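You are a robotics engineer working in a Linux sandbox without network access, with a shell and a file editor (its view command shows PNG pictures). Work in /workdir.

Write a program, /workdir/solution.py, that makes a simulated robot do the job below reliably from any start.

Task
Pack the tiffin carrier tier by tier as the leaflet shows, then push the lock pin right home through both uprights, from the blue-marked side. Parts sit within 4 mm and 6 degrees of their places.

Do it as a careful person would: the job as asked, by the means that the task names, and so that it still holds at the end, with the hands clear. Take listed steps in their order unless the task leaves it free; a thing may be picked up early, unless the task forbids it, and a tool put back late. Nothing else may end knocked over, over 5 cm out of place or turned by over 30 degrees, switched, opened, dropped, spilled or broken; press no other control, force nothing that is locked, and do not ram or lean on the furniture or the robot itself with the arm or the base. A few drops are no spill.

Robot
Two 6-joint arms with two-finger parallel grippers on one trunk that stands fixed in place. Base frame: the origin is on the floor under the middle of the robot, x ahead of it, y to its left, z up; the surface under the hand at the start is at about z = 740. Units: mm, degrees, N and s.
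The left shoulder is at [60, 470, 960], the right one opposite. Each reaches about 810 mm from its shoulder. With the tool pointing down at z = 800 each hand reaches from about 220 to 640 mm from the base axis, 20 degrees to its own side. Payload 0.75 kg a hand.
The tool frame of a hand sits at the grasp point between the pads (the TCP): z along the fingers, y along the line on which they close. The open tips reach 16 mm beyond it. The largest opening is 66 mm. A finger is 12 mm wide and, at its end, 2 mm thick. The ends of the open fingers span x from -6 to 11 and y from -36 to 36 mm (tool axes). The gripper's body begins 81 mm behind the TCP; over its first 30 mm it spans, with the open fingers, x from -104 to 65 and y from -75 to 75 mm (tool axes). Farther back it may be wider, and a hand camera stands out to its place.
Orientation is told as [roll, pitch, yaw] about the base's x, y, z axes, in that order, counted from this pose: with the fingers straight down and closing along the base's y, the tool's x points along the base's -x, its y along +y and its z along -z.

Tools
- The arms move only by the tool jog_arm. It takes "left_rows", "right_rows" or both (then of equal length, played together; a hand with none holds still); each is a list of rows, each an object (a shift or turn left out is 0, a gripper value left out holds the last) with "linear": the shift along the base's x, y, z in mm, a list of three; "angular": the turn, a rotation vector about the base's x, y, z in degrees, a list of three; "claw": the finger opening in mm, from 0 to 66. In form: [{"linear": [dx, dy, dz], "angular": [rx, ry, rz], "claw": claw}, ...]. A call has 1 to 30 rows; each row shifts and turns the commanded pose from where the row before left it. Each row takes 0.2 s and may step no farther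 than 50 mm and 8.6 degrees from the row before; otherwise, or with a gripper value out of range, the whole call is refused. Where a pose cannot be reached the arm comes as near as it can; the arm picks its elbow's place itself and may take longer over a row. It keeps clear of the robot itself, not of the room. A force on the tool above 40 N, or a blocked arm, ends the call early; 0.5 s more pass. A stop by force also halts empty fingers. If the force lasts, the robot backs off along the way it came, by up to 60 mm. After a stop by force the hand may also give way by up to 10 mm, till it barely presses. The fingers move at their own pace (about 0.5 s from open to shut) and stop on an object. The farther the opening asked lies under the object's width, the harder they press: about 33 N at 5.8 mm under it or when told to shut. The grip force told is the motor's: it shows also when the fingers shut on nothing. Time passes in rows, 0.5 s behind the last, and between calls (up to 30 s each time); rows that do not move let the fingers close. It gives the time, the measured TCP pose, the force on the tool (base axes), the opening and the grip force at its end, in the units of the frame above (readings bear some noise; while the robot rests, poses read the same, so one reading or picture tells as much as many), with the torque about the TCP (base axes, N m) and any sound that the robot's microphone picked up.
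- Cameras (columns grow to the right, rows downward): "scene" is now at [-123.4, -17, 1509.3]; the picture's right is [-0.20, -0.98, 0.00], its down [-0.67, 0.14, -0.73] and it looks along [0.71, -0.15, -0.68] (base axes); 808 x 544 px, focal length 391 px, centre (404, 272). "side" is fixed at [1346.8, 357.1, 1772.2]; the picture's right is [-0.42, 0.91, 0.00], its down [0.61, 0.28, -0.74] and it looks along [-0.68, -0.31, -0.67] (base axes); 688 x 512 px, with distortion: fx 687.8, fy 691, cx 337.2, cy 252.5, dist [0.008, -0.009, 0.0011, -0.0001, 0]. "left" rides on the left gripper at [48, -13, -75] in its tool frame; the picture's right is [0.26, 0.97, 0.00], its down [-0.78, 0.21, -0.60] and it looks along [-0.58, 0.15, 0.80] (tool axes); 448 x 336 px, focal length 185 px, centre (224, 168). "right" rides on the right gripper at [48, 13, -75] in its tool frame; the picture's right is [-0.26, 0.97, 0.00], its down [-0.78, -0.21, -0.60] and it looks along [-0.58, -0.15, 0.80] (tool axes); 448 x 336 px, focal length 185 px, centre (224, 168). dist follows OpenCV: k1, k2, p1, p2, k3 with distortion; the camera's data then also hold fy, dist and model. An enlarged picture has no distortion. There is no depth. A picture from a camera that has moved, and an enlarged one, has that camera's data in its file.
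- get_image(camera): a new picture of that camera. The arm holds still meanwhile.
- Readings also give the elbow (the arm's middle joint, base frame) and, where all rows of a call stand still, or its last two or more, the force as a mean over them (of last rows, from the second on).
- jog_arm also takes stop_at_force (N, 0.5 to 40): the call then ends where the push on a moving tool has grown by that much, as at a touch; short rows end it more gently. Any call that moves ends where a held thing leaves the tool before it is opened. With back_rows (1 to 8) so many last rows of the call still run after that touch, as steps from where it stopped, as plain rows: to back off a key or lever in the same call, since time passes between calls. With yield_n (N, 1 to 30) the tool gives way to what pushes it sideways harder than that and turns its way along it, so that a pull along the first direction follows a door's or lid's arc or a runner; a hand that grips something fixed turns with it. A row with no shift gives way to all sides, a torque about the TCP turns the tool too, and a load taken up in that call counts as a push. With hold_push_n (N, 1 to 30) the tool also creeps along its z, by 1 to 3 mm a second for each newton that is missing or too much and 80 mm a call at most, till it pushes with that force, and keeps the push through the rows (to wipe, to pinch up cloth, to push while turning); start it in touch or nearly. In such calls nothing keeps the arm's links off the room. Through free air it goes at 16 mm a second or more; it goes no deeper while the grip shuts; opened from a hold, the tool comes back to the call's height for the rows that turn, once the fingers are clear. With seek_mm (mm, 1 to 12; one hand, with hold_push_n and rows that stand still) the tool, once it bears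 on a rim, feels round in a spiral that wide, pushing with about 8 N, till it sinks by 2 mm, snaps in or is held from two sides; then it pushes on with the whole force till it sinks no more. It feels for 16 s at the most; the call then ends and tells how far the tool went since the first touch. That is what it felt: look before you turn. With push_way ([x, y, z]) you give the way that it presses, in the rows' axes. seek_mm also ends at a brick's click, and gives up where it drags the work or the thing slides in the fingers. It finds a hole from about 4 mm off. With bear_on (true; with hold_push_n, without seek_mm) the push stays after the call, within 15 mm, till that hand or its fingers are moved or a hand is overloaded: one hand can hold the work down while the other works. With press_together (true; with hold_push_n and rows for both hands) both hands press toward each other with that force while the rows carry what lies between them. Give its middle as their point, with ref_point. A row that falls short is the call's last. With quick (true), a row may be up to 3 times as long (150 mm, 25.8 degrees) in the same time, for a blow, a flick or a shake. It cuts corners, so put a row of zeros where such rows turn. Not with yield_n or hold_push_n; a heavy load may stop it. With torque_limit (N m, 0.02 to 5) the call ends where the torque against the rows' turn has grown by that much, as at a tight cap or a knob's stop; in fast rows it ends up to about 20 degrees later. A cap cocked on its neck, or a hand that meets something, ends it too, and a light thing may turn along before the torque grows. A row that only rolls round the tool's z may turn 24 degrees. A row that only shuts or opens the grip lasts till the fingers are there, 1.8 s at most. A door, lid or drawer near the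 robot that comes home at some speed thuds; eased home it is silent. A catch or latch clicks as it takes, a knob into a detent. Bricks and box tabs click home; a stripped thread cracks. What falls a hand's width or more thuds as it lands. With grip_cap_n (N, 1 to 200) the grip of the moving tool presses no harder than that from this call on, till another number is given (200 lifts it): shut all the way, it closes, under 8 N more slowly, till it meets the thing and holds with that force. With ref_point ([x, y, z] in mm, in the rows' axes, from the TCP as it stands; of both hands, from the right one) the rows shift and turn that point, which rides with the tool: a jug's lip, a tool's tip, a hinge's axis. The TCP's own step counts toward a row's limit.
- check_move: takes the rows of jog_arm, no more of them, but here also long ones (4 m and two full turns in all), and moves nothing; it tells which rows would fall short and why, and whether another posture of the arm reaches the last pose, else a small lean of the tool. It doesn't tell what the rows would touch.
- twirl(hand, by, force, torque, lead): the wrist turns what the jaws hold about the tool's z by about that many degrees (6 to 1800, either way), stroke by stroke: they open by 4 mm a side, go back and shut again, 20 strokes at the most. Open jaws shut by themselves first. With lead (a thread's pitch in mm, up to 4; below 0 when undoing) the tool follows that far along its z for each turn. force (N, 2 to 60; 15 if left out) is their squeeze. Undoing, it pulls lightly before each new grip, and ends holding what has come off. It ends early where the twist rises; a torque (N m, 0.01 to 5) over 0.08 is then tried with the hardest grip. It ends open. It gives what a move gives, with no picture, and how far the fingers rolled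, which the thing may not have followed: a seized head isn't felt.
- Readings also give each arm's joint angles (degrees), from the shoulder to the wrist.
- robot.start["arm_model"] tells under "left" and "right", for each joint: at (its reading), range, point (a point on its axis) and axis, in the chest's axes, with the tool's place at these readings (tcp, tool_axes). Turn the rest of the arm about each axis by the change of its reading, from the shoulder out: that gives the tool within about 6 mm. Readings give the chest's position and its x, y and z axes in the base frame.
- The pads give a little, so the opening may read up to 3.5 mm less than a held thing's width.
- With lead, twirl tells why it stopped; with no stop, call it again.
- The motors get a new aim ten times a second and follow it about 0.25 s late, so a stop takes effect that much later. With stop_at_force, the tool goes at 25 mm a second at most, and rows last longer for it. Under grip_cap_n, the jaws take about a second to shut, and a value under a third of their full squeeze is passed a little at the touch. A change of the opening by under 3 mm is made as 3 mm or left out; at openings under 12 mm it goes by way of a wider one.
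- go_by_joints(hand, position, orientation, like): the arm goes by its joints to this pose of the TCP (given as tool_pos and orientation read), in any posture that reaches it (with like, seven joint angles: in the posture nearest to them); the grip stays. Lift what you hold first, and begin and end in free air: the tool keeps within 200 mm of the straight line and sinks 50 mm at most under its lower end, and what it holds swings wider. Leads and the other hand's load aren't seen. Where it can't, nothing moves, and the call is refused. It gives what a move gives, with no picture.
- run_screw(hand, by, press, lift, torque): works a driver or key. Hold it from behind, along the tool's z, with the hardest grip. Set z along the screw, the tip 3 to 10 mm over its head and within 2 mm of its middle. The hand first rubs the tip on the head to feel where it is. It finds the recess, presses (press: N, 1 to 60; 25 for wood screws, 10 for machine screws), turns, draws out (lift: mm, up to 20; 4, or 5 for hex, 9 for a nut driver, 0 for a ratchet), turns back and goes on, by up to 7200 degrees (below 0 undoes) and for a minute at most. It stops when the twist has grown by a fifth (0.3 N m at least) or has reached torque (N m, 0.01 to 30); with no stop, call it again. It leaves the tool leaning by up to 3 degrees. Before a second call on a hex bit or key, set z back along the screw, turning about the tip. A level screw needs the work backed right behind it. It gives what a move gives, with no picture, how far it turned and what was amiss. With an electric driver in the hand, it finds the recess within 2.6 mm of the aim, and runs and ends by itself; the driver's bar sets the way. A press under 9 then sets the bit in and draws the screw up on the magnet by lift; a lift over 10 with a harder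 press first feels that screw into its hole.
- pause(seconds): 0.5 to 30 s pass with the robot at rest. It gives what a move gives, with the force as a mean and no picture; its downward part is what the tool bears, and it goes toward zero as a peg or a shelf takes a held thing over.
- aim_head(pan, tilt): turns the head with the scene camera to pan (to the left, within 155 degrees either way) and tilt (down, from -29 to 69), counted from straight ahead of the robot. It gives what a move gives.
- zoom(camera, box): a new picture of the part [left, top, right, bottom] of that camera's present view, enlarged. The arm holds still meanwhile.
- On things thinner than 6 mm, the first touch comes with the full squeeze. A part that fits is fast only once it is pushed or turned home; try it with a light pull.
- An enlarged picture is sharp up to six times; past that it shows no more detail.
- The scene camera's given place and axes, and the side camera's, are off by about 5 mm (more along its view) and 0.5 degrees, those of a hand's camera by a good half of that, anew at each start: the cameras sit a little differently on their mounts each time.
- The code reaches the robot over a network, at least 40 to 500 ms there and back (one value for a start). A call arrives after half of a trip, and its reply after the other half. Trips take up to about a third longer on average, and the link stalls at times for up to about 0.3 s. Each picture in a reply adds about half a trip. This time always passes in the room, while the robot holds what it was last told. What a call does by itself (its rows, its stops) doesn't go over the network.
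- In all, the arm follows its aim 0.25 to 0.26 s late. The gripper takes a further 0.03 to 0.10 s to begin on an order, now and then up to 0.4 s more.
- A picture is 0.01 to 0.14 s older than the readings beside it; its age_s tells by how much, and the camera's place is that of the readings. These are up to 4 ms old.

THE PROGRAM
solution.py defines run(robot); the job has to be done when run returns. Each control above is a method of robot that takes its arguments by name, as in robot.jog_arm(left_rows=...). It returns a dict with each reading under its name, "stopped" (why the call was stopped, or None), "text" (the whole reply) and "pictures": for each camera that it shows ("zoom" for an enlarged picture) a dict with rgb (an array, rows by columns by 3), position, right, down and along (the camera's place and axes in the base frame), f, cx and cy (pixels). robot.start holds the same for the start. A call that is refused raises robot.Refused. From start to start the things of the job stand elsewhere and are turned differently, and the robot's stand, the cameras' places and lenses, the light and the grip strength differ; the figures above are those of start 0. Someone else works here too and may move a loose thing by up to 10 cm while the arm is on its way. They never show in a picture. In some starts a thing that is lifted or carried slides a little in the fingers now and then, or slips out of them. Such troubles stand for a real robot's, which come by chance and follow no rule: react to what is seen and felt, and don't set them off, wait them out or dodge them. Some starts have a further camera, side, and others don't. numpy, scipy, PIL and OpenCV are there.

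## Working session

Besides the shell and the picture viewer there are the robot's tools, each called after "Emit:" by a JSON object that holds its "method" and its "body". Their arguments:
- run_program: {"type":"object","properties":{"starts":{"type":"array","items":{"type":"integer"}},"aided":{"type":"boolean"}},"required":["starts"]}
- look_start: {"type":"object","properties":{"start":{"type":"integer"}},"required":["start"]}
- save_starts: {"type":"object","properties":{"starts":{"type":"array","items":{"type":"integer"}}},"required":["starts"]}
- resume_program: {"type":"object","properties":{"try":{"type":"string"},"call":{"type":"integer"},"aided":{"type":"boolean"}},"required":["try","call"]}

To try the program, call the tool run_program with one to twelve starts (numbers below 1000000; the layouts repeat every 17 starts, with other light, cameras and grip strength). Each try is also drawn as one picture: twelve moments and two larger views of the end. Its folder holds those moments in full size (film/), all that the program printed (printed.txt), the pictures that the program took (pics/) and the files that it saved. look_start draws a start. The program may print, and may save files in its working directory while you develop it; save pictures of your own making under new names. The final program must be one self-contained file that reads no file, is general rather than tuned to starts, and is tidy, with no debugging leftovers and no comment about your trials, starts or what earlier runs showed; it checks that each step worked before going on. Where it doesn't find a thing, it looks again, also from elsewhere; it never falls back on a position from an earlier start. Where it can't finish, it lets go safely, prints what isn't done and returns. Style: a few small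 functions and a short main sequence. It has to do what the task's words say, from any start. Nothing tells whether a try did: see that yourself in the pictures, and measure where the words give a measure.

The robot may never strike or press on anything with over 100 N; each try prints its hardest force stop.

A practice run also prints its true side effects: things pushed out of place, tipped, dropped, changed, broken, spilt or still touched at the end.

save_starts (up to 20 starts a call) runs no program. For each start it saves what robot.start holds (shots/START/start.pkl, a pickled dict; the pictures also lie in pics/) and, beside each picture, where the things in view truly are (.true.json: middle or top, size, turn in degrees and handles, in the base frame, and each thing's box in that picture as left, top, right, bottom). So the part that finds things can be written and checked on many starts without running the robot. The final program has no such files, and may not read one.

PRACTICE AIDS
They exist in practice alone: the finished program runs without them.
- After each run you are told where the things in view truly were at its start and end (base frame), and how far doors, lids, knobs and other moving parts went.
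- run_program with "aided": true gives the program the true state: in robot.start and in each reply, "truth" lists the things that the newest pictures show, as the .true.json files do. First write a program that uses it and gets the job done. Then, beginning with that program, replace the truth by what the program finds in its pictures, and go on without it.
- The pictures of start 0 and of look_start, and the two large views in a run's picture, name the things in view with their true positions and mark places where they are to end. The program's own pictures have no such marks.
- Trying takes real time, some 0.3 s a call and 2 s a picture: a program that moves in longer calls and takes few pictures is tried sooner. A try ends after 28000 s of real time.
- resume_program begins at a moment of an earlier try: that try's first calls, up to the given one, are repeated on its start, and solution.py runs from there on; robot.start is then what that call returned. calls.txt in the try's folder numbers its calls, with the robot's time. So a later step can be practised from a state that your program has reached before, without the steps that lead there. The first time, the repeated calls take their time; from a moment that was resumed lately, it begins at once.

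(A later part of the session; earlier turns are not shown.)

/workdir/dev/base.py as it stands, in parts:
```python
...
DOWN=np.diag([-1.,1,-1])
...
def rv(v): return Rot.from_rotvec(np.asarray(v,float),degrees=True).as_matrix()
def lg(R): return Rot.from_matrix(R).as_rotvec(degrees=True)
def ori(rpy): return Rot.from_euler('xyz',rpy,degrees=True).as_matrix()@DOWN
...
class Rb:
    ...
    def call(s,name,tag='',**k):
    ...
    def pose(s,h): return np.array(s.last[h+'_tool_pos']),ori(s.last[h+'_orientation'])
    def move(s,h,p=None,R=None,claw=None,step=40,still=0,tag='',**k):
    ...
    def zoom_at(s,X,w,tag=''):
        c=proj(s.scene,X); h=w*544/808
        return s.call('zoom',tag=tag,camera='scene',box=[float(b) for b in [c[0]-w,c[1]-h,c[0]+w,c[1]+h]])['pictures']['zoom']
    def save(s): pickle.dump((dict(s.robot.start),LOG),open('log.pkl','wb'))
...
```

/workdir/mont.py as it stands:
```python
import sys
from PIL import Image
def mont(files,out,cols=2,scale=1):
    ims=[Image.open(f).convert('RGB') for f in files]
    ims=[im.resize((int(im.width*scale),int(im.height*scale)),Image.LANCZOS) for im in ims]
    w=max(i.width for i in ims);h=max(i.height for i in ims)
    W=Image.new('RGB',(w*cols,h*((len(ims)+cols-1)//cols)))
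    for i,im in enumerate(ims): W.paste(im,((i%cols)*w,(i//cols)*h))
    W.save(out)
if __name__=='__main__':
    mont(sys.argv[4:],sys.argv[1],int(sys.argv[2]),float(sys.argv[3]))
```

View /workdir/pics/a.png

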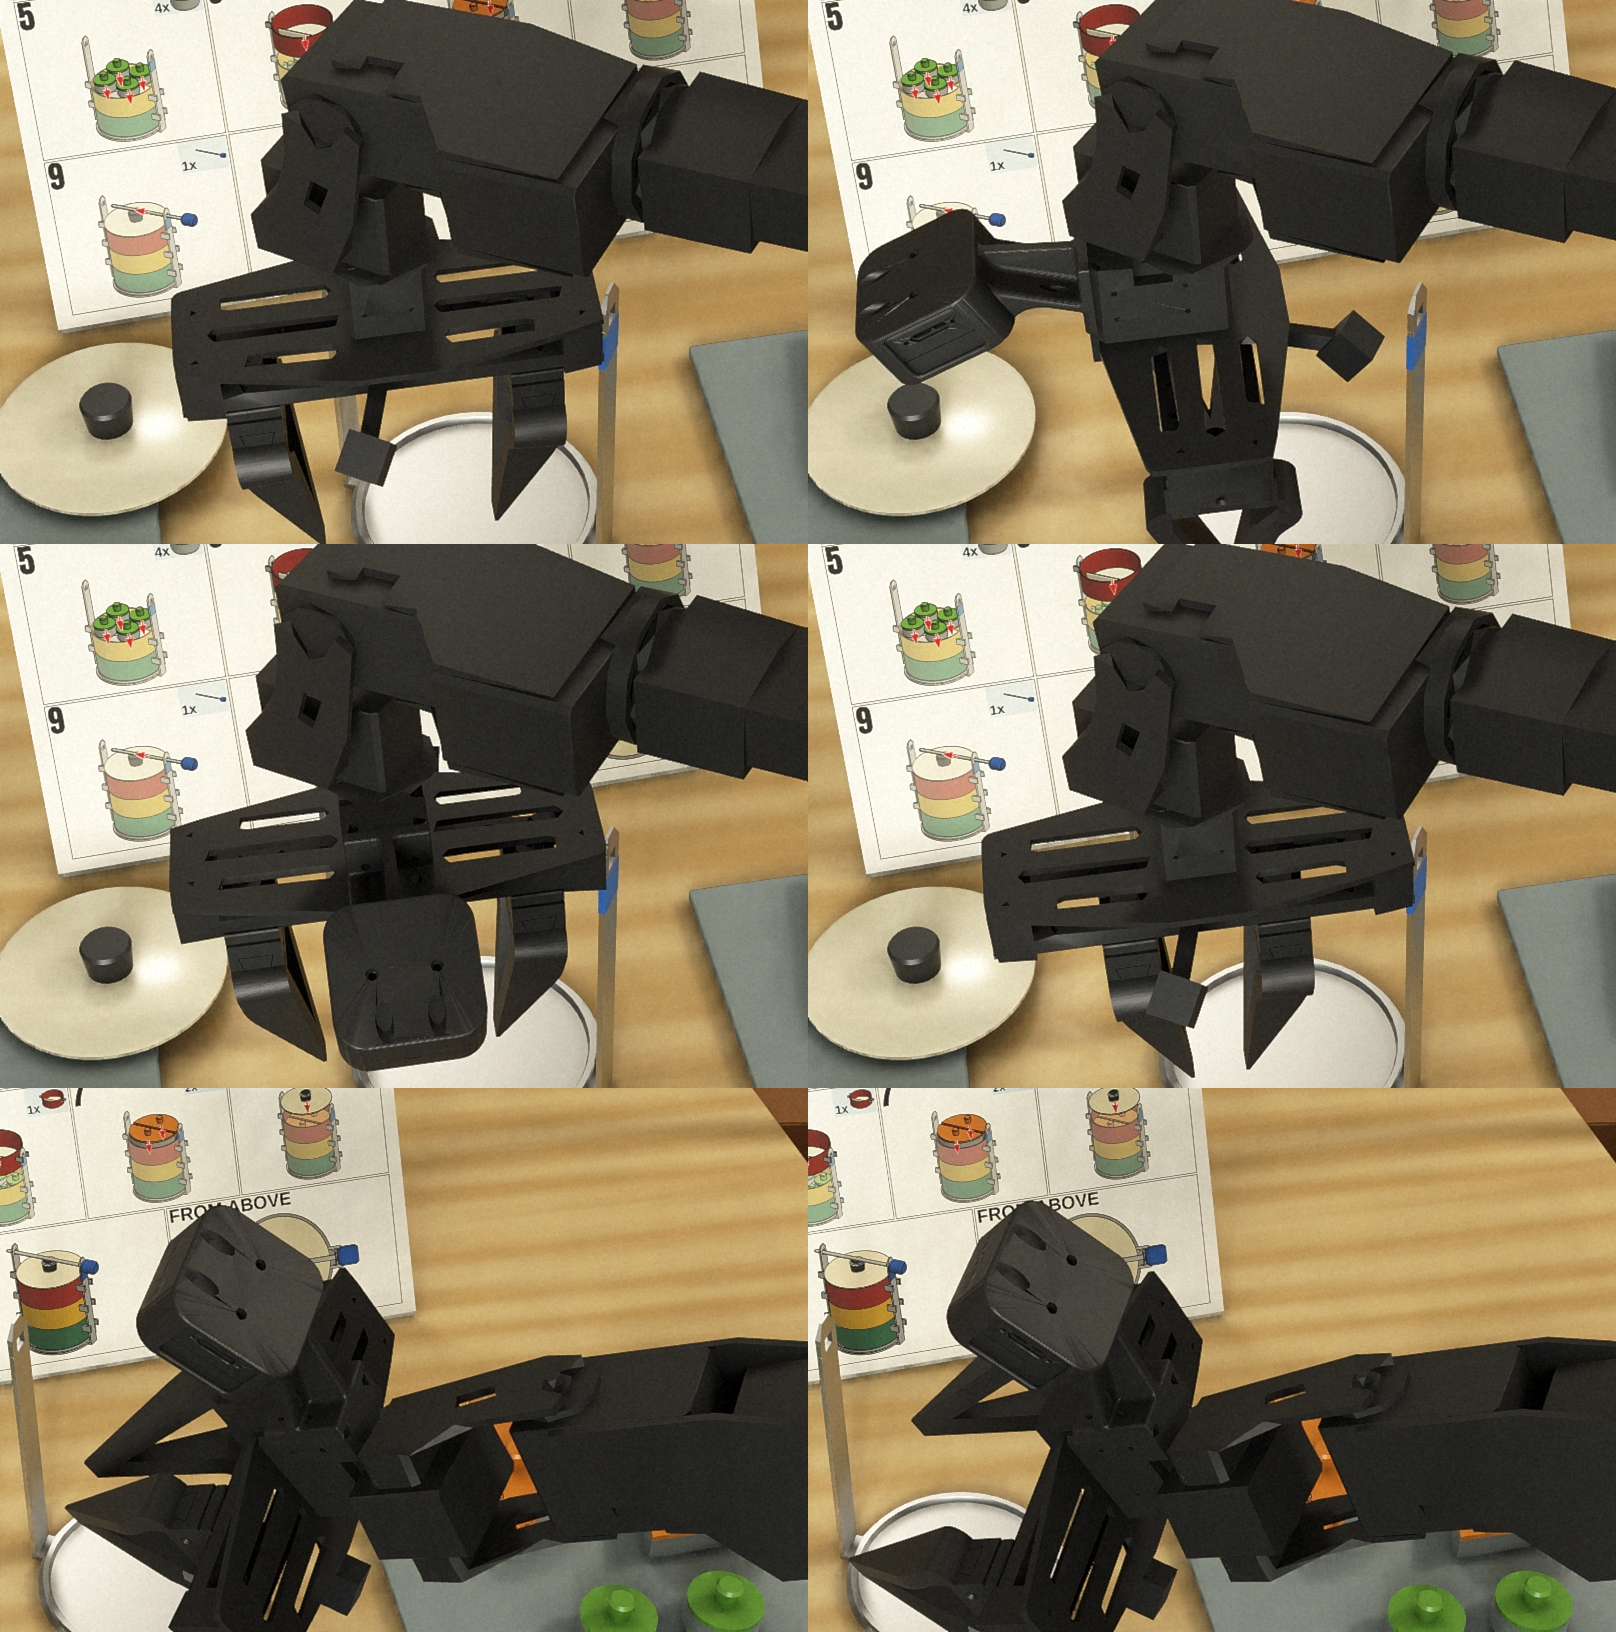

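View /workdir/pics/b.png

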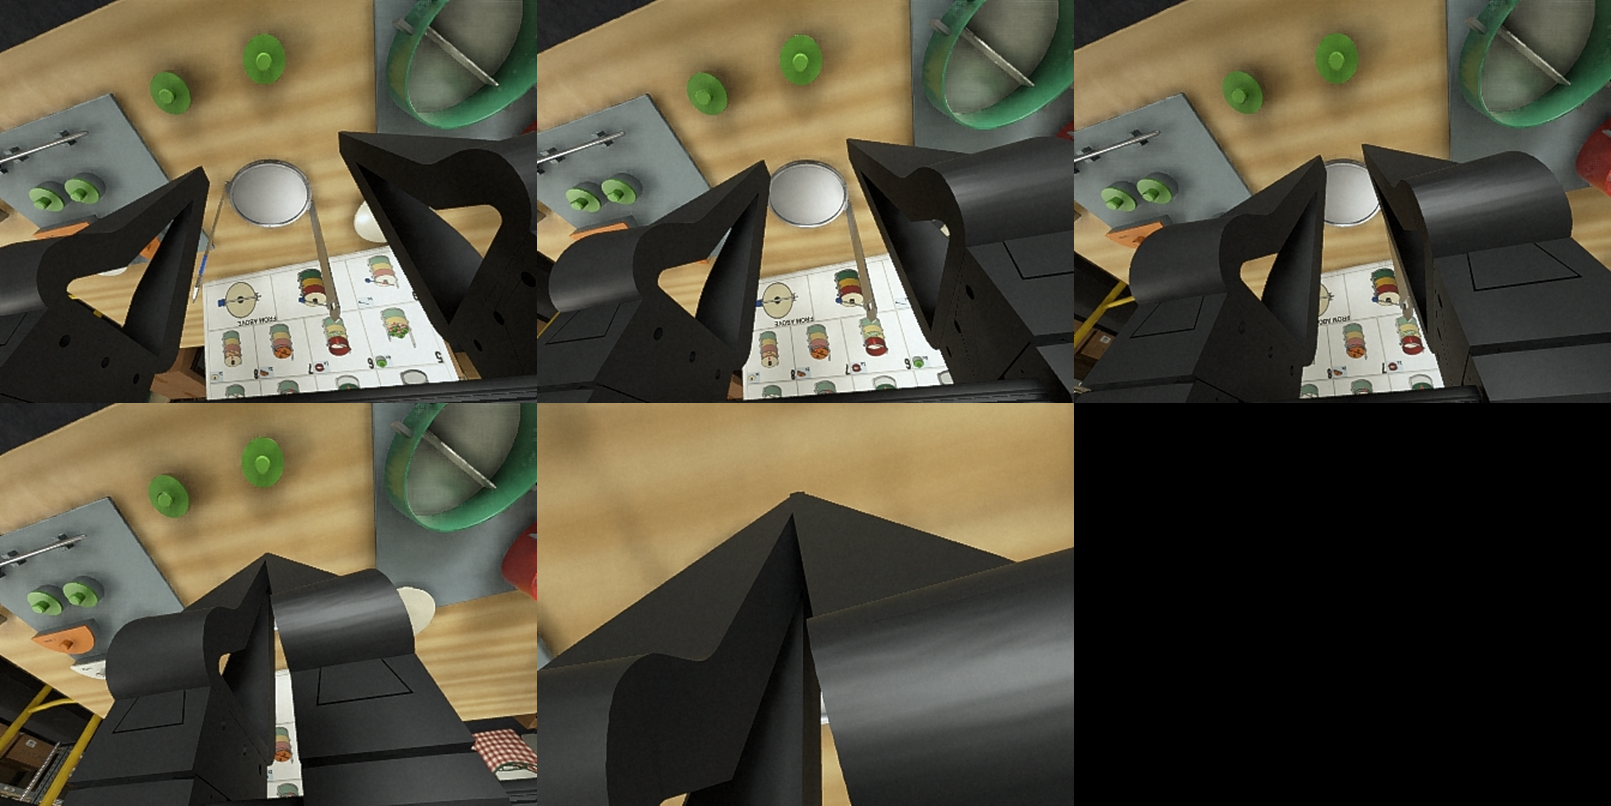

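```bash
cd /workdir; cat >> dev/base.py <<'E'
SIDE={'left':-1,'right':1}
def rx(a): return rv([a,0,0])
def ry(a): return rv([0,a,0])
def rz(a): return rv([0,0,a])
T0=np.array([[0,0,1],[0,1,0],[-1,0,0.]])
def jq(h,r):
    q=np.array(r[h+'_joint angles'])[[0,1,3,4,5,6]]; s=SIDE[h]
    return q*[s,1,1,s,1,s]
def fk(h,q):
    p=np.array([60,-470*SIDE[h],960.]); R=rz(q[0])@ry(q[1])
    p=p+R@[59.55,0,300]; R=R@ry(q[2]-90); p=p+R@[300,0,0]
    R=R@rx(q[3])@ry(q[4])@rx(q[5])
    return p+R@[199.7,0,0],R@T0
def ik(h,p,R):
    w=p-199.7*R[:,2]-[60,-470*SIDE[h],960.]
    a1=np.degrees(np.arctan2(w[1],w[0])); r=np.hypot(w[0],w[1]); d=np.linalg.norm(w)
    L1=305.853
    c=(d*d-L1*L1-300*300)/(2*L1*300)
    if abs(c)>1: return None
    el=np.arccos(c)
    up=np.arctan2(w[2],r)+np.arctan2(300*np.sin(el),L1+300*np.cos(el))
    q2=78.773-np.degrees(up); q4=np.degrees(el)+11.227
    M=(rz(a1)@ry(q2+q4-90)).T@R@T0.T
    a=Rot.from_matrix(M).as_euler('XYX',degrees=True)
    return np.array([a1,q2,q4,*a])
def radial(h,p,tilt=0,roll=0,side=0):
    az=np.degrees(np.arctan2(p[1]+470*SIDE[h],p[0]-60))
    return rz(az)@rx(side)@ry(-tilt)@DOWN@rz(roll)
E
cat > dev/e2.py <<'E'
def run(robot):
    b=Rb(robot)
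    b.move('left',[250,520,1080])
    P=np.array([400,-30,1000.])
    b.move('right',P,radial('right',P,45))
    z=np.array([0.25,0.95,-0.1]); z/=np.linalg.norm(z)
    al=P-z*60-b.scene['position']; al/=np.linalg.norm(al)
    z=z-(z@al)*al; z/=np.linalg.norm(z); print(z,al)
    P=np.array([420,-10,1000.])
    R0=np.stack([al,np.cross(z,al),z],1)
    for roll,claw in ((0,66),(0,14),(-45,14),(-90,14),(-135,14),(-90,14),(0,14),(45,14),(90,14)):
        R=R0@rz(roll); print(ik('right',P,R))
        b.move('right',P,R,claw=claw)
        b.zoom_at(P-z*70,72,tag='side')
    b.move('right',P,R0)
    for P,tilt in (([400,-150,870.],0),([500,-50,980.],30)):
        P=np.array(P)
        b.move('right',P+[0,0,60],radial('right',P,tilt))
        b.move('right',P)
        for ax in range(3):
            for s in [1]*3+[-1]*7+[1]*7+[-1]*3:
                b.move('right',b.cmd['right'][0]+np.eye(3)[ax]*s*2.0,tag='step')
        for k in range(4): b.call('pause',seconds=1,tag='pause')
    b.save()
E
cat dev/base.py dev/e2.py > solution.py; cat > dev/an1.py <<'E'
import sys; sys.path.insert(0,'dev')
from base import *
np.set_printoptions(precision=2,suppress=True,linewidth=200)
st,L=pickle.load(open('runs/004_start0/log.pkl','rb'))
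for d in L[:25]:
    if d['call']=='jog_arm':
        for h in ['right']:
            q=jq(h,d); p,R=fk(h,q)
            print(p-d[h+'_tool_pos'],lg(R@ori(d[h+'_orientation']).T),q-ik(h,np.array(d[h+'_tool_pos']),ori(d[h+'_orientation'])))
E
python3 dev/an1.py | head -8
```

```text
[ 0.09 -0.29  0.21] [-0.05 -0.04  0.  ] [-0.01 -0.02 -0.01 -0.06  0.02 -0.01]
[-0.19  0.24  0.04] [ 0.03  0.03 -0.01] [ 0.02  0.05 -0.1   0.05  0.05  0.04]
[ 0.1  -0.17 -0.69] [-0.06  0.09  0.02] [-0.03  0.09 -0.03  0.03  0.04 -0.05]
[ 0.16 -0.12 -0.63] [0.01 0.03 0.02] [-0.03  0.02  0.08  0.03 -0.1  -0.06]
[-0.49 -0.   -0.19] [-0.08  0.06  0.14] [ 0.05  0.02  0.01 -0.01  0.07 -0.09]
[ 0.24 -0.08  0.05] [ 0.05 -0.01 -0.05] [-0.03 -0.02  0.03  0.02 -0.06  0.01]
[0.01 0.04 0.38] [-0.03 -0.03  0.12] [ 0.02  0.01 -0.09 -0.05  0.09 -0.09]
[ 0.34 -0.27 -0.09] [0.04 0.09 0.01] [-0.08  0.03 -0.03  0.09  0.03 -0.11]
```

Emit:
{"method": "run_program", "body": {"starts": [0]}}

```text
start 0: the program ran to its end; ended at 203 s after 153 calls; force stops 0; side effects: none; picture: runs/005_start0/film.png
truly, at the start (base frame, mm): tiffin frame middle [528.0, -103.0, 829.0], turned -121.0 degrees; green tier middle [397.0, 118.0, 773.0], turned 47.0 degrees; rice box middle [398.0, -572.0, 757.0], turned -169.0 degrees; rice box middle [584.0, -439.0, 766.0], turned -90.0 degrees; yellow tier middle [392.0, 264.0, 773.0], turned -43.0 degrees; chutney pot middle [352.0, -58.0, 757.0], turned 2.0 degrees; chutney pot middle [429.0, -345.0, 766.0], turned 83.0 degrees; chutney pot middle [427.0, -406.0, 766.0], turned -90.0 degrees; chutney pot middle [354.0, -163.0, 757.0], turned -118.0 degrees; red tier middle [538.0, 269.0, 773.0], turned 47.0 degrees; curry box middle [548.0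, -328.0, 766.0], turned 169.0 degrees; curry box middle [504.0, -439.0, 766.0], turned -90.0 degrees; tiffin lid middle [609.0, 77.0, 762.0], turned -172.0 degrees; lock pin middle [363.0, -372.0, 761.0], turned 93.0 degrees; pot board middle [475.0, -370.0, 750.0], turned -90.0 degrees; tier board middle [468.0, 194.0, 744.0], turned -88.0 degrees
truly, at the end (base frame, mm): tiffin frame middle [528.0, -103.0, 829.0], turned -121.0 degrees; green tier middle [397.0, 118.0, 773.0], turned 47.0 degrees; rice box middle [398.0, -572.0, 757.0], turned -169.0 degrees; rice box middle [584.0, -439.0, 766.0], turned -90.0 degrees; yellow tier middle [392.0, 264.0, 773.0], turned -43.0 degrees; chutney pot middle [352.0, -58.0, 757.0], turned 2.0 degrees; chutney pot middle [429.0, -345.0, 766.0], turned 83.0 degrees; chutney pot middle [427.0, -406.0, 766.0], turned -90.0 degrees; chutney pot middle [354.0, -163.0, 757.0], turned -118.0 degrees; red tier middle [538.0, 269.0, 773.0], turned 47.0 degrees; curry box middle [548.0, -328.0, 766.0], turned 169.0 degrees; curry box middle [504.0, -439.0, 766.0], turned -90.0 degrees; tiffin lid middle [609.0, 77.0, 762.0], turned -172.0 degrees; lock pin middle [363.0, -372.0, 761.0], turned 93.0 degrees; tier board middle [468.0, 194.0, 744.0], turned -88.0 degrees; tiffin leaflet middle [805.0, -99.0, 873.0], turned -87.0 degrees
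5 -119.4] F [-3.7, -2.6, 0.3] w 14.1 None
128 step right cmd [500. -48. 980.] err [-0.1 -2.6 -2.1] [  54.5   59.7 -119.5] F [4.9, 5.4, 2.9] w 14.1 None
129 step right cmd [500. -50. 980.] err [-1.5 -1.3 -4.6] [  54.1   59.7 -119.5] F [6.7, 5.9, 2.1] w 14.1 None
130 step right cmd [500. -50. 982.] err [-1.5 -1.4 -6.8] [  54.1   59.7 -119.5] F [6.0, 6.8, 0.7] w 14.1 None
131 step right cmd [500. -50. 984.] err [-1.5 -1.9 -9.3] [  53.9   59.6 -119.6] F [3.5, 4.0, -1.5] w 14.1 None
132 step right cmd [500. -50. 986.] err [ -2.1  -2.3 -11.9] [  53.5   59.5 -119.7] F [3.7, 2.0, -1.5] w 14.1 None
133 step right cmd [500. -50. 984.] err [-1.8 -2.3 -9.6] [  53.6   59.4 -119.7] F [5.0, 4.7, -0.4] w 14.1 None
134 step right cmd [500. -50. 982.] err [-1.5 -2.  -6.6] [  53.9   59.5 -119.6] F [5.5, 4.9, 1.3] w 14.1 None
135 step right cmd [500. -50. 980.] err [-1.1 -1.8 -4.3] [  54.2   59.5 -119.5] F [5.1, 6.3, 1.9] w 14.1 None
136 step right cmd [500. -50. 978.] err [-1.1 -1.8 -3.4] [  54.3   59.6 -119.5] F [5.6, 6.5, 2.2] w 14.1 None
137 step right cmd [500. -50. 976.] err [-1.1 -2.1 -2.8] [  54.4   59.7 -119.4] F [4.2, 4.9, 1.6] w 14.1 None
138 step right cmd [500. -50. 974.] err [-1.1 -2.1 -1.8] [  54.6   59.7 -119.4] F [5.4, 5.8, 1.3] w 14.1 None
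139 step right cmd [500. -50. 972.] err [-0.7 -2.  -0.2] [  54.8   59.8 -119.3] F [3.1, 4.3, 2.4] w 14.1 None
140 step right cmd [500. -50. 974.] err [-0.8 -2.  -2.7] [  54.6   59.7 -119.4] F [-0.8, 0.2, 0.2] w 14.1 None
141 step right cmd [500. -50. 976.] err [-1.6 -2.7 -5.4] [  54.2   59.7 -119.5] F [-0.8, -0.7, -2.0] w 14.1 None
142 step right cmd [500. -50. 978.] err [-2.3 -3.2 -7.4] [  53.9   59.6 -119.7] F [-6.4, -4.7, -2.9] w 14.1 None
143 step right cmd [500. -50. 980.] err [-2.7 -3.2 -8.8] [  53.8   59.5 -119.8] F [-5.3, -4.1, -3.9] w 14.1 None
144 step right cmd [500. -50. 982.] err [ -2.8  -3.4 -10.4] [  53.5   59.5 -119.7] F [-3.8, -4.0, -4.1] w 14.1 None
145 step right cmd [500. -50. 984.] err [ -2.6  -3.4 -11.3] [  53.5   59.4 -119.8] F [-3.7, -3.8, -4.2] w 14.1 None
146 step right cmd [500. -50. 986.] err [ -2.6  -3.5 -12. ] [  53.2   59.4 -119.8] F [-1.9, -2.7, -4.0] w 14.1 None
147 step right cmd [500. -50. 984.] err [-2.5 -3.4 -9.5] [  53.4   59.3 -119.7] F [-2.4, -2.8, -3.0] w 14.1 None
148 step right cmd [500. -50. 982.] err [-1.4 -2.9 -6.7] [  53.8   59.5 -119.5] F [1.3, 2.3, -0.1] w 14.1 None
149 step right cmd [500. -50. 980.] err [-0.7 -2.5 -4. ] [  54.2   59.5 -119.3] F [2.2, 2.3, 0.4] w 14.1 None
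```

```bash
cd /workdir; head -30 runs/005_start0/printed.txt | cut -c1-170; python3 - <<'E'
import sys; sys.path.insert(0,'dev')
from base import *
st,L=pickle.load(open('runs/005_start0/log.pkl','rb'))
for d in L[:12]:
    if d['call']=='jog_arm': print(d['right_joint angles'],[l for l in d['text'].split('\n') if not l.startswith(('left','right','chest','head','t:'))])
E
```

```text
1  left cmd [ 250.  520. 1080.] err [-2.2 -0.9  6.7] [-1.2  0.2  0.2] F [-2.8, -0.3, -3.8] w 66.0 None
2  right cmd [ 400.  -30. 1000.] err [ 0.5 -5.9 -5.1] [-0.6  0.8 -0. ] F [-6.9, -6.1, -0.3] w 66.0 None
[0.14515063 0.98938088 0.00753492] [ 0.70713427 -0.09841008 -0.70019753]
[ 38.40665807  28.56383313 102.36033203 125.17346773  56.94695262
 172.58810279]
3  right cmd [ 420.  -10. 1000.] err [-5.  -3.9 -3.6] [-5.8 13.3 -7.3] F [-6.6, -5.0, 2.5] w 66.0 None
[ 38.40665807  28.56383313 102.36033203 125.17346773  56.94695262
 172.58810279]
5  right cmd [ 420.  -10. 1000.] err [-5.5 -3.5 -2.4] [-5.6 13.  -7.1] F [-3.3, -3.1, 3.0] w 14.1 None
[ 38.40665807  28.56383313 102.36033203 125.17346773  56.94695262
 127.58810279]
7  right cmd [ 420.  -10. 1000.] err [-5.8 -3.7 -3.4] [ 3.5 56.6 -9.3] F [-5.4, -4.8, 0.4] w 14.1 None
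[ 38.40665807  28.56383313 102.36033203 125.17346773  56.94695262
  82.58810279]
9  right cmd [ 420.  -10. 1000.] err [-5.1 -2.9 -2.9] [ 13.5  99.6 -11.2] F [-4.6, -4.6, 0.3] w 14.1 None
[ 38.40665807  28.56383313 102.36033203 125.17346773  56.94695262
  37.58810279]
11  right cmd [ 420.  -10. 1000.] err [-4.4 -3.3 -2.8] [ 24.7 142.4 -12.6] F [-5.8, -3.5, -1.2] w 14.1 None
[ 38.40665807  28.56383313 102.36033203 125.17346773  56.94695262
  82.58810279]
13  right cmd [ 420.  -10. 1000.] err [-2.7 -3.9 -0.3] [ 15.3 143.2 -12.3] F [-7.7, -4.6, 1.8] w 14.1 None
[ 38.40665807  28.56383313 102.36033203 125.17346773  56.94695262
 172.58810279]
15  right cmd [ 420.  -10. 1000.] err [-3.1 -2.5  1.9] [  8.3 143.9   4.6] F [-1.6, -0.8, 2.1] w 14.1 None
[  38.40665807   28.56383313  102.36033203  125.17346773   56.94695262
 -142.41189721]
17  right cmd [ 420.  -10. 1000.] err [ 2.6 -4.1  5. ] [ 15.9 142.5  12. ] F [1.8, 0.9, 2.3] w 14.1 None
[ 38.40665807  28.56383313 102.36033203 125.17346773  56.94695262
 -97.41189721]
19  right cmd [ 420.  -10. 1000.] err [ 2.3 -2.6 -6.2] [ 25.6 142.   11.3] F [7.5, 4.0, -5.0] w 14.1 None
[24.9, 2.4, 0.0, 90.9, -0.1, 87.8, 24.7] []
[51.7, 13.9, 0.0, 95.3, 1.4, 26.9, -1.6] []
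[41.1, 22.7, 0.0, 106.5, 126.7, 43.6, -174.9] []
[41.1, 22.7, 0.0, 106.5, 126.7, 43.9, -175.2] []
[41.0, 22.7, 0.0, 106.4, 126.1, 43.9, -175.2] []
[41.0, 22.8, 0.0, 106.0, 125.2, 43.6, -175.2] []
[40.8, 22.8, 0.0, 105.7, 124.5, 43.4, -175.3] []
```

```bash
cd /workdir; cat >> dev/base.py <<'E'
def goq(b,h,p,R,claw=None,tag='',q=None,quiet=False,**k):
    p0,R0=b.cmd[h]
    q0=ik(h,p0,R0); q1=ik(h,np.array(p,float),R) if q is None else q
    assert q1 is not None and abs(q1[5])<176 and abs(q1[3])<176 and q1[4]<126,(q1,p)
    n=1
    while True:
        P=[fk(h,q0+(q1-q0)*i/n) for i in range(n+1)]
        rows=[{'linear':(c[0]-a[0]).tolist(),'angular':lg(c[1]@a[1].T).tolist()} for a,c in zip(P,P[1:])]
        if all(np.linalg.norm(r['linear'])<45 and np.linalg.norm(r['angular'])<8.2 for r in rows): break
        n+=1
    if claw is not None: rows[0]['claw']=claw
    b.cmd[h]=P[-1]
    for i in range(0,len(rows),30):
        r=b.call('jog_arm',tag=tag,**{h+'_rows':rows[i:i+30]},**k)
    pp,Q=b.pose(h)
    if not quiet: print(b.n,tag,h,'cmd',P[-1][0].round(1),'err',(pp-P[-1][0]).round(1),lg(Q@P[-1][1].T).round(1),'F',r[h+'_force'],'w',r[h+'_grip_width'],r['stopped'])
    return r
E
cat > dev/e2.py <<'E'
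def run(robot):
    b=Rb(robot)
    b.move('left',[250,520,1080])
    P=np.array([400,-30,1000.])
    goq(b,'right',P,radial('right',P,45))
    z=np.array([0.25,0.95,-0.1]); z/=np.linalg.norm(z)
    al=P-z*60-b.scene['position']; al/=np.linalg.norm(al)
    z=z-(z@al)*al; z/=np.linalg.norm(z); print(z,al)
    P=np.array([420,-10,1000.])
    R0=np.stack([al,np.cross(z,al),z],1)
    for roll,claw in ((90,14),(135,14),(180,14),(180,66),(225,14),(270,14),(315,14),(355,14)):
        R=R0@rz(roll)
        goq(b,'right',P,R,claw=claw)
        b.zoom_at(P-z*70,72,tag='side')
    for P,tilt in (([400,-150,870.],0),([500,-50,980.],30)):
        P=np.array(P)
        goq(b,'right',P+[0,0,100],radial('right',P,tilt))
        b.move('right',P)
        for ax in range(3):
            for s in [1]*3+[-1]*7+[1]*7+[-1]*3:
                b.move('right',b.cmd['right'][0]+np.eye(3)[ax]*s*2.0,tag='step')
        for k in range(4): b.call('pause',seconds=1,tag='pause')
    b.save()
E
cat dev/base.py dev/e2.py > solution.py
```

```text
(no output)
```

Emit:
{"method": "run_program", "body": {"starts": [0], "aided": true}}

```text
start 0: the program ran to its end; ended at 204 s after 151 calls; force stops 0; side effects: none; picture: runs/006_start0/film.png
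truly, at the start (base frame, mm): tiffin frame middle [528.0, -103.0, 829.0], turned -121.0 degrees; green tier middle [397.0, 118.0, 773.0], turned 47.0 degrees; rice box middle [398.0, -572.0, 757.0], turned -169.0 degrees; rice box middle [584.0, -439.0, 766.0], turned -90.0 degrees; yellow tier middle [392.0, 264.0, 773.0], turned -43.0 degrees; chutney pot middle [352.0, -58.0, 757.0], turned 2.0 degrees; chutney pot middle [429.0, -345.0, 766.0], turned 83.0 degrees; chutney pot middle [427.0, -406.0, 766.0], turned -90.0 degrees; chutney pot middle [354.0, -163.0, 757.0], turned -118.0 degrees; red tier middle [538.0, 269.0, 773.0], turned 47.0 degrees; curry box middle [548.0, -328.0, 766.0], turned 169.0 degrees; curry box middle [504.0, -439.0, 766.0], turned -90.0 degrees; tiffin lid middle [609.0, 77.0, 762.0], turned -172.0 degrees; lock pin middle [363.0, -372.0, 761.0], turned 93.0 degrees; pot board middle [475.0, -370.0, 750.0], turned -90.0 degrees; tier board middle [468.0, 194.0, 744.0], turned -88.0 degrees
truly, at the end (base frame, mm): tiffin frame middle [528.0, -103.0, 829.0], turned -121.0 degrees; green tier middle [397.0, 118.0, 773.0], turned 47.0 degrees; rice box middle [398.0, -572.0, 757.0], turned -169.0 degrees; rice box middle [584.0, -439.0, 766.0], turned -90.0 degrees; yellow tier middle [392.0, 264.0, 773.0], turned -43.0 degrees; chutney pot middle [352.0, -58.0, 757.0], turned 2.0 degrees; chutney pot middle [429.0, -345.0, 766.0], turned 83.0 degrees; chutney pot middle [427.0, -406.0, 766.0], turned -90.0 degrees; chutney pot middle [354.0, -163.0, 757.0], turned -118.0 degrees; red tier middle [538.0, 269.0, 773.0], turned 47.0 degrees; curry box middle [548.0, -328.0, 766.0], turned 169.0 degrees; curry box middle [504.0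, -439.0, 766.0], turned -90.0 degrees; tiffin lid middle [609.0, 77.0, 762.0], turned -172.0 degrees; lock pin middle [363.0, -372.0, 761.0], turned 93.0 degrees; tier board middle [468.0, 194.0, 744.0], turned -88.0 degrees; tiffin leaflet middle [805.0, -99.0, 873.0], turned -87.0 degrees
 F [-10.3, -10.1, -2.8] w 13.9 None
125 step right cmd [500. -46. 980.] err [ 0.6 -2.5 -6.4] [-0.2  0.8  0.4] F [0.7, 0.3, 0.9] w 13.9 None
126 step right cmd [500. -48. 980.] err [ 0.2 -0.7 -7.8] [-0.2  0.8  0.4] F [6.5, 7.0, 2.9] w 13.9 None
127 step right cmd [500. -50. 980.] err [ -0.5   0.6 -10.5] [-0.4  1.   0.3] F [7.0, 7.6, 1.5] w 13.9 None
128 step right cmd [500. -50. 982.] err [ -0.7   0.4 -12.6] [-0.3  1.1  0.3] F [5.1, 4.8, -0.8] w 13.9 None
129 step right cmd [500. -50. 984.] err [ -1.6  -0.2 -15.1] [-0.5  1.3  0.3] F [2.3, 3.9, -1.8] w 13.9 None
130 step right cmd [500. -50. 986.] err [ -2.   -0.8 -17.4] [-0.7  1.5  0.3] F [1.9, 2.6, -2.8] w 13.9 None
131 step right cmd [500. -50. 984.] err [ -1.7  -0.6 -15. ] [-0.6  1.4  0.3] F [5.6, 6.5, -0.2] w 13.9 None
132 step right cmd [500. -50. 982.] err [ -1.1  -0.1 -12.4] [-0.5  1.2  0.3] F [6.7, 5.8, 2.6] w 13.9 None
133 step right cmd [500. -50. 980.] err [ -0.7   0.2 -10.9] [-0.3  1.1  0.3] F [8.1, 7.2, 2.1] w 13.9 None
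134 step right cmd [500. -50. 978.] err [ -0.9   0.2 -10.4] [-0.2  1.   0.3] F [6.8, 7.0, 1.9] w 13.9 None
135 step right cmd [500. -50. 976.] err [-0.6  0.4 -8.3] [-0.2  0.9  0.3] F [5.0, 5.7, 1.9] w 13.9 None
136 step right cmd [500. -50. 974.] err [-0.8  0.1 -8.3] [-0.2  0.9  0.3] F [5.6, 5.8, 2.5] w 13.9 None
137 step right cmd [500. -50. 972.] err [-0.7  0.3 -7. ] [-0.1  0.9  0.3] F [5.0, 5.0, 2.3] w 13.9 None
138 step right cmd [500. -50. 974.] err [-0.8  0.2 -9.2] [-0.1  0.9  0.3] F [5.8, 5.4, 1.8] w 13.9 None
139 step right cmd [500. -50. 976.] err [ -1.4  -0.4 -11.7] [-0.3  1.1  0.3] F [0.0, -0.3, -0.4] w 13.9 None
140 step right cmd [500. -50. 978.] err [ -2.2  -1.3 -14.4] [-0.6  1.4  0.3] F [-2.6, -2.1, -2.5] w 13.9 None
141 step right cmd [500. -50. 980.] err [ -2.4  -1.5 -14.7] [-0.7  1.4  0.3] F [-5.3, -3.8, -3.4] w 13.9 None
142 step right cmd [500. -50. 982.] err [ -2.3  -1.4 -15.5] [-0.7  1.5  0.3] F [-4.7, -4.5, -3.3] w 13.9 None
143 step right cmd [500. -50. 984.] err [ -2.2  -1.5 -15.7] [-0.7  1.5  0.3] F [-4.3, -3.3, -3.7] w 13.9 None
144 step right cmd [500. -50. 986.] err [ -2.2  -1.2 -15.7] [-0.7  1.5  0.3] F [-4.6, -3.5, -4.0] w 13.9 None
145 step right cmd [500. -50. 984.] err [ -2.   -1.  -13.2] [-0.7  1.4  0.3] F [-1.4, -1.0, -1.3] w 13.9 None
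146 step right cmd [500. -50. 982.] err [ -0.9  -0.3 -10.5] [-0.4  1.2  0.3] F [0.7, 0.5, 1.1] w 13.9 None
147 step right cmd [500. -50. 980.] err [ 0.1  0.7 -7.7] [-0.   0.8  0.3] F [5.6, 5.8, 2.1] w 13.9 None
```

```bash
cd /workdir; P=runs/006_start0/pics; python3 mont.py pics/a.png 2 1 $(ls $P/*zoom.png | sed -n '1p;2p;3p;4p;6p;8p'); cat > dev/an1.py <<'E'
import sys; sys.path.insert(0,'dev')
from base import *
np.set_printoptions(precision=2,suppress=True,linewidth=200)
st,L=pickle.load(open('runs/006_start0/log.pkl','rb'))
k=0
for d in L:
    if d['tag'] in('step','pause'):
        h='right'; k+=1
        if k>64: break
        q=ik(h,np.array(d[h+'_tool_pos']),ori(d[h+'_orientation'])); qc=ik(h,*d['cmd'][h])
        print(d['cmd'][h][0],np.array(d[h+'_tool_pos']),(q-qc)[[0,1,2,4]],d[h+'_force'])
E
python3 dev/an1.py
```

```text
[ 402. -150.  870.] [ 400.  -151.1  871.6] [-0.19 -0.58  0.66 -0.18] [-2.3, -2.0, 1.9]
[ 404. -150.  870.] [ 399.6 -151.2  870.2] [ 0.   -0.66  1.1  -0.33] [-4.5, -3.1, 0.8]
[ 406. -150.  870.] [ 400.  -152.   867.8] [ 0.07 -0.59  1.48 -0.48] [-7.7, -6.2, 0.6]
[ 404. -150.  870.] [ 400.  -152.2  867.9] [-0.12 -0.3   0.96 -0.15] [-7.5, -6.0, -0.1]
[ 402. -150.  870.] [ 400.3 -152.   867.9] [-0.29 -0.04  0.51 -0.06] [2.8, 3.4, 0.7]
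[ 400. -150.  870.] [ 399.6 -152.3  867.2] [-0.43  0.21  0.23  0.07] [5.3, 4.3, -0.7]
[ 398. -150.  870.] [ 398.3 -153.3  865.6] [-0.58  0.44  0.18  0.09] [6.5, 5.5, -0.8]
[ 396. -150.  870.] [ 396.6 -153.   864.4] [-0.58  0.67  0.04  0.1 ] [8.3, 6.7, -0.4]
[ 394. -150.  870.] [ 393.9 -153.3  861.9] [-0.55  0.94  0.11  0.05] [8.6, 8.2, -2.1]
[ 392. -150.  870.] [ 391.9 -153.6  861.8] [-0.58  0.92  0.18  0.  ] [10.0, 7.9, -2.2]
[ 394. -150.  870.] [ 391.8 -153.6  861.9] [-0.4   0.65  0.63 -0.17] [5.8, 4.8, -2.2]
[ 396. -150.  870.] [ 391.8 -153.5  862.1] [-0.22  0.39  1.02 -0.31] [-1.4, -1.0, -2.5]
[ 398. -150.  870.] [ 391.7 -153.5  862.8] [-0.04  0.12  1.33 -0.25] [-3.0, -2.6, -2.0]
[ 400. -150.  870.] [ 394.1 -152.3  865.4] [ 0.04 -0.15  1.24 -0.29] [-5.1, -4.4, -1.2]
[ 402. -150.  870.] [ 396.6 -151.9  868.1] [ 0.03 -0.39  1.08 -0.08] [-7.1, -5.7, -0.6]
[ 404. -150.  870.] [ 399.  -152.   869.1] [-0.02 -0.56  1.16 -0.19] [-7.8, -6.8, 0.0]
[ 406. -150.  870.] [ 400.3 -152.   869.3] [ 0.04 -0.67  1.3  -0.23] [-8.0, -6.0, -0.9]
[ 404. -150.  870.] [ 400.6 -151.9  869.3] [-0.14 -0.36  0.77 -0.  ] [-1.9, -1.1, 1.0]
[ 402. -150.  870.] [ 401.  -151.5  868.8] [-0.31 -0.02  0.29  0.04] [3.4, 2.1, 1.4]
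[ 400. -150.  870.] [ 399.8 -152.5  867.1] [-0.46  0.22  0.23  0.05] [5.3, 4.1, 0.5]
[ 400. -148.  870.] [ 399.6 -152.5  867.1] [-0.62 -0.04  0.69 -0.14] [-1.1, -1.6, -0.3]
[ 400. -146.  870.] [ 398.5 -151.1  867. ] [-0.58 -0.25  1.07 -0.31] [-4.8, -3.6, 0.2]
[ 400. -144.  870.] [ 398.1 -149.3  868. ] [-0.57 -0.48  1.25 -0.37] [-7.4, -7.2, 0.8]
[ 400. -146.  870.] [ 398.  -149.3  868. ] [-0.38 -0.18  0.74 -0.05] [-5.7, -4.2, 0.8]
[ 400. -148.  870.] [ 398.  -149.3  868. ] [-0.2   0.06  0.32  0.12] [-0.3, 1.9, -0.3]
[ 400. -150.  870.] [ 397.4 -149.7  866.7] [-0.01  0.28  0.21  0.01] [4.3, 4.7, -0.1]
[ 400. -152.  870.] [ 397.4 -151.5  865.1] [ 0.01  0.5   0.18 -0.07] [5.4, 5.5, -0.3]
[ 400. -154.  870.] [ 396.6 -154.2  863. ] [0.01 0.74 0.22 0.05] [7.5, 8.2, -1.1]
[ 400. -156.  870.] [ 396.6 -156.4  861.9] [-0.    0.87  0.23  0.01] [8.7, 10.4, -2.0]
[ 400. -158.  870.] [ 396.7 -158.4  861.6] [-0.01  0.92  0.23 -0.03] [8.8, 10.0, -1.4]
[ 400. -156.  870.] [ 396.6 -158.5  861.7] [-0.2   0.65  0.66 -0.2 ] [4.2, 3.2, -2.6]
[ 400. -154.  870.] [ 396.4 -158.8  861.9] [-0.39  0.39  1.06 -0.24] [-2.2, -2.3, -3.4]
[ 400. -152.  870.] [ 397.1 -158.2  863.1] [-0.57  0.15  1.22 -0.25] [-3.2, -4.8, -2.2]
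[ 400. -150.  870.] [ 398.2 -156.1  865.6] [-0.65 -0.1   1.11 -0.2 ] [-5.1, -5.4, -1.8]
[ 400. -148.  870.] [ 397.8 -153.5  866.8] [-0.56 -0.31  1.21 -0.29] [-6.0, -6.7, 0.1]
[ 400. -146.  870.] [ 398.1 -152.   868.4] [-0.63 -0.53  1.25 -0.21] [-6.1, -7.2, -0.3]
[ 400. -144.  870.] [ 397.8 -149.4  869.3] [-0.55 -0.63  1.24 -0.2 ] [-7.8, -7.2, -0.4]
[ 400. -146.  870.] [ 397.9 -149.2  869.4] [-0.36 -0.36  0.75  0.01] [-6.1, -5.3, 0.2]
[ 400. -148.  870.] [ 398.  -149.1  869.4] [-0.19 -0.09  0.29  0.21] [1.2, 0.4, 1.1]
[ 400. -150.  870.] [ 397.7 -149.3  868.4] [-0.    0.17  0.05  0.18] [3.9, 4.3, 2.0]
[ 400. -150.  872.] [ 397.5 -149.6  868.2] [-0.01  0.28  0.31 -0.2 ] [5.0, 5.2, -0.6]
[ 400. -150.  874.] [ 396.4 -150.6  868.2] [-0.01  0.43  0.49 -0.12] [1.4, 2.4, -1.3]
[ 400. -150.  876.] [ 395.9 -151.4  868.2] [-0.04  0.61  0.6  -0.11] [1.4, 1.8, -2.7]
[ 400. -150.  874.] [ 396.2 -151.3  868.3] [-0.05  0.37  0.57 -0.04] [3.7, 4.3, -1.4]
[ 400. -150.  872.] [ 397.  -150.7  868.5] [-0.07  0.25  0.32  0.14] [3.1, 3.7, 0.3]
[ 400. -150.  870.] [ 397.4 -150.2  867.8] [-0.06  0.07  0.35 -0.01] [4.8, 4.8, 0.7]
[ 400. -150.  868.] [ 397.8 -150.2  867.1] [-0.05 -0.11  0.37 -0.07] [3.4, 4.6, 2.1]
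[ 400. -150.  866.] [ 398.  -150.1  866.4] [-0.05 -0.3   0.43 -0.13] [2.2, 2.7, 1.0]
[ 400. -150.  864.] [ 398.3 -149.9  866. ] [-0.06 -0.43  0.32  0.01] [1.6, 2.0, 2.2]
[ 400. -150.  862.] [ 398.3 -150.1  864.5] [-0.08 -0.56  0.43 -0.07] [0.9, 1.4, 4.1]
[ 400. -150.  864.] [ 398.  -150.5  864.3] [-0.09 -0.4   0.62 -0.32] [-2.7, -1.3, 0.5]
[ 400. -150.  866.] [ 397.3 -151.3  864.3] [-0.1  -0.23  0.76 -0.33] [-3.5, -2.0, 1.1]
[ 400. -150.  868.] [ 396.5 -152.   864.4] [-0.1  -0.08  0.9  -0.32] [-2.7, -2.9, -0.9]
[ 400. -150.  870.] [ 396.1 -152.6  864.5] [-0.12  0.08  1.03 -0.41] [-2.5, -1.1, -1.9]
[ 400. -150.  872.] [ 395.4 -153.3  864.8] [-0.16  0.29  1.04 -0.22] [-2.7, -1.8, -2.2]
[ 400. -150.  874.] [ 394.8 -153.7  865.1] [-0.15  0.42  1.17 -0.28] [-2.4, -1.6, -2.7]
[ 400. -150.  876.] [ 394.9 -154.   866.2] [-0.18  0.59  1.07 -0.16] [-2.1, -1.8, -2.9]
[ 400. -150.  874.] [ 395.3 -153.6  866.6] [-0.18  0.37  0.94 -0.  ] [1.1, 0.6, -1.3]
[ 400. -150.  872.] [ 396.2 -152.5  866.7] [-0.16  0.2   0.78 -0.08] [1.5, 0.7, -1.8]
[ 400. -150.  870.] [ 397.2 -151.6  866.8] [-0.12  0.08  0.54 -0.02] [1.9, 1.0, -0.1]
[ 400. -150.  870.] [ 397.2 -151.6  866.7] [-0.12  0.09  0.54 -0.03] [1.9, 1.9, -1.0]
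[ 400. -150.  870.] [ 397.2 -151.7  866.7] [-0.13  0.08  0.56 -0.04] [1.7, 1.8, 0.4]
[ 400. -150.  870.] [ 397.1 -151.7  866.7] [-0.12  0.07  0.59 -0.05] [2.1, 0.9, -1.2]
[ 400. -150.  870.] [ 397.1 -151.7  866.6] [-0.12  0.07  0.59 -0.06] [2.1, 1.6, 0.4]
```

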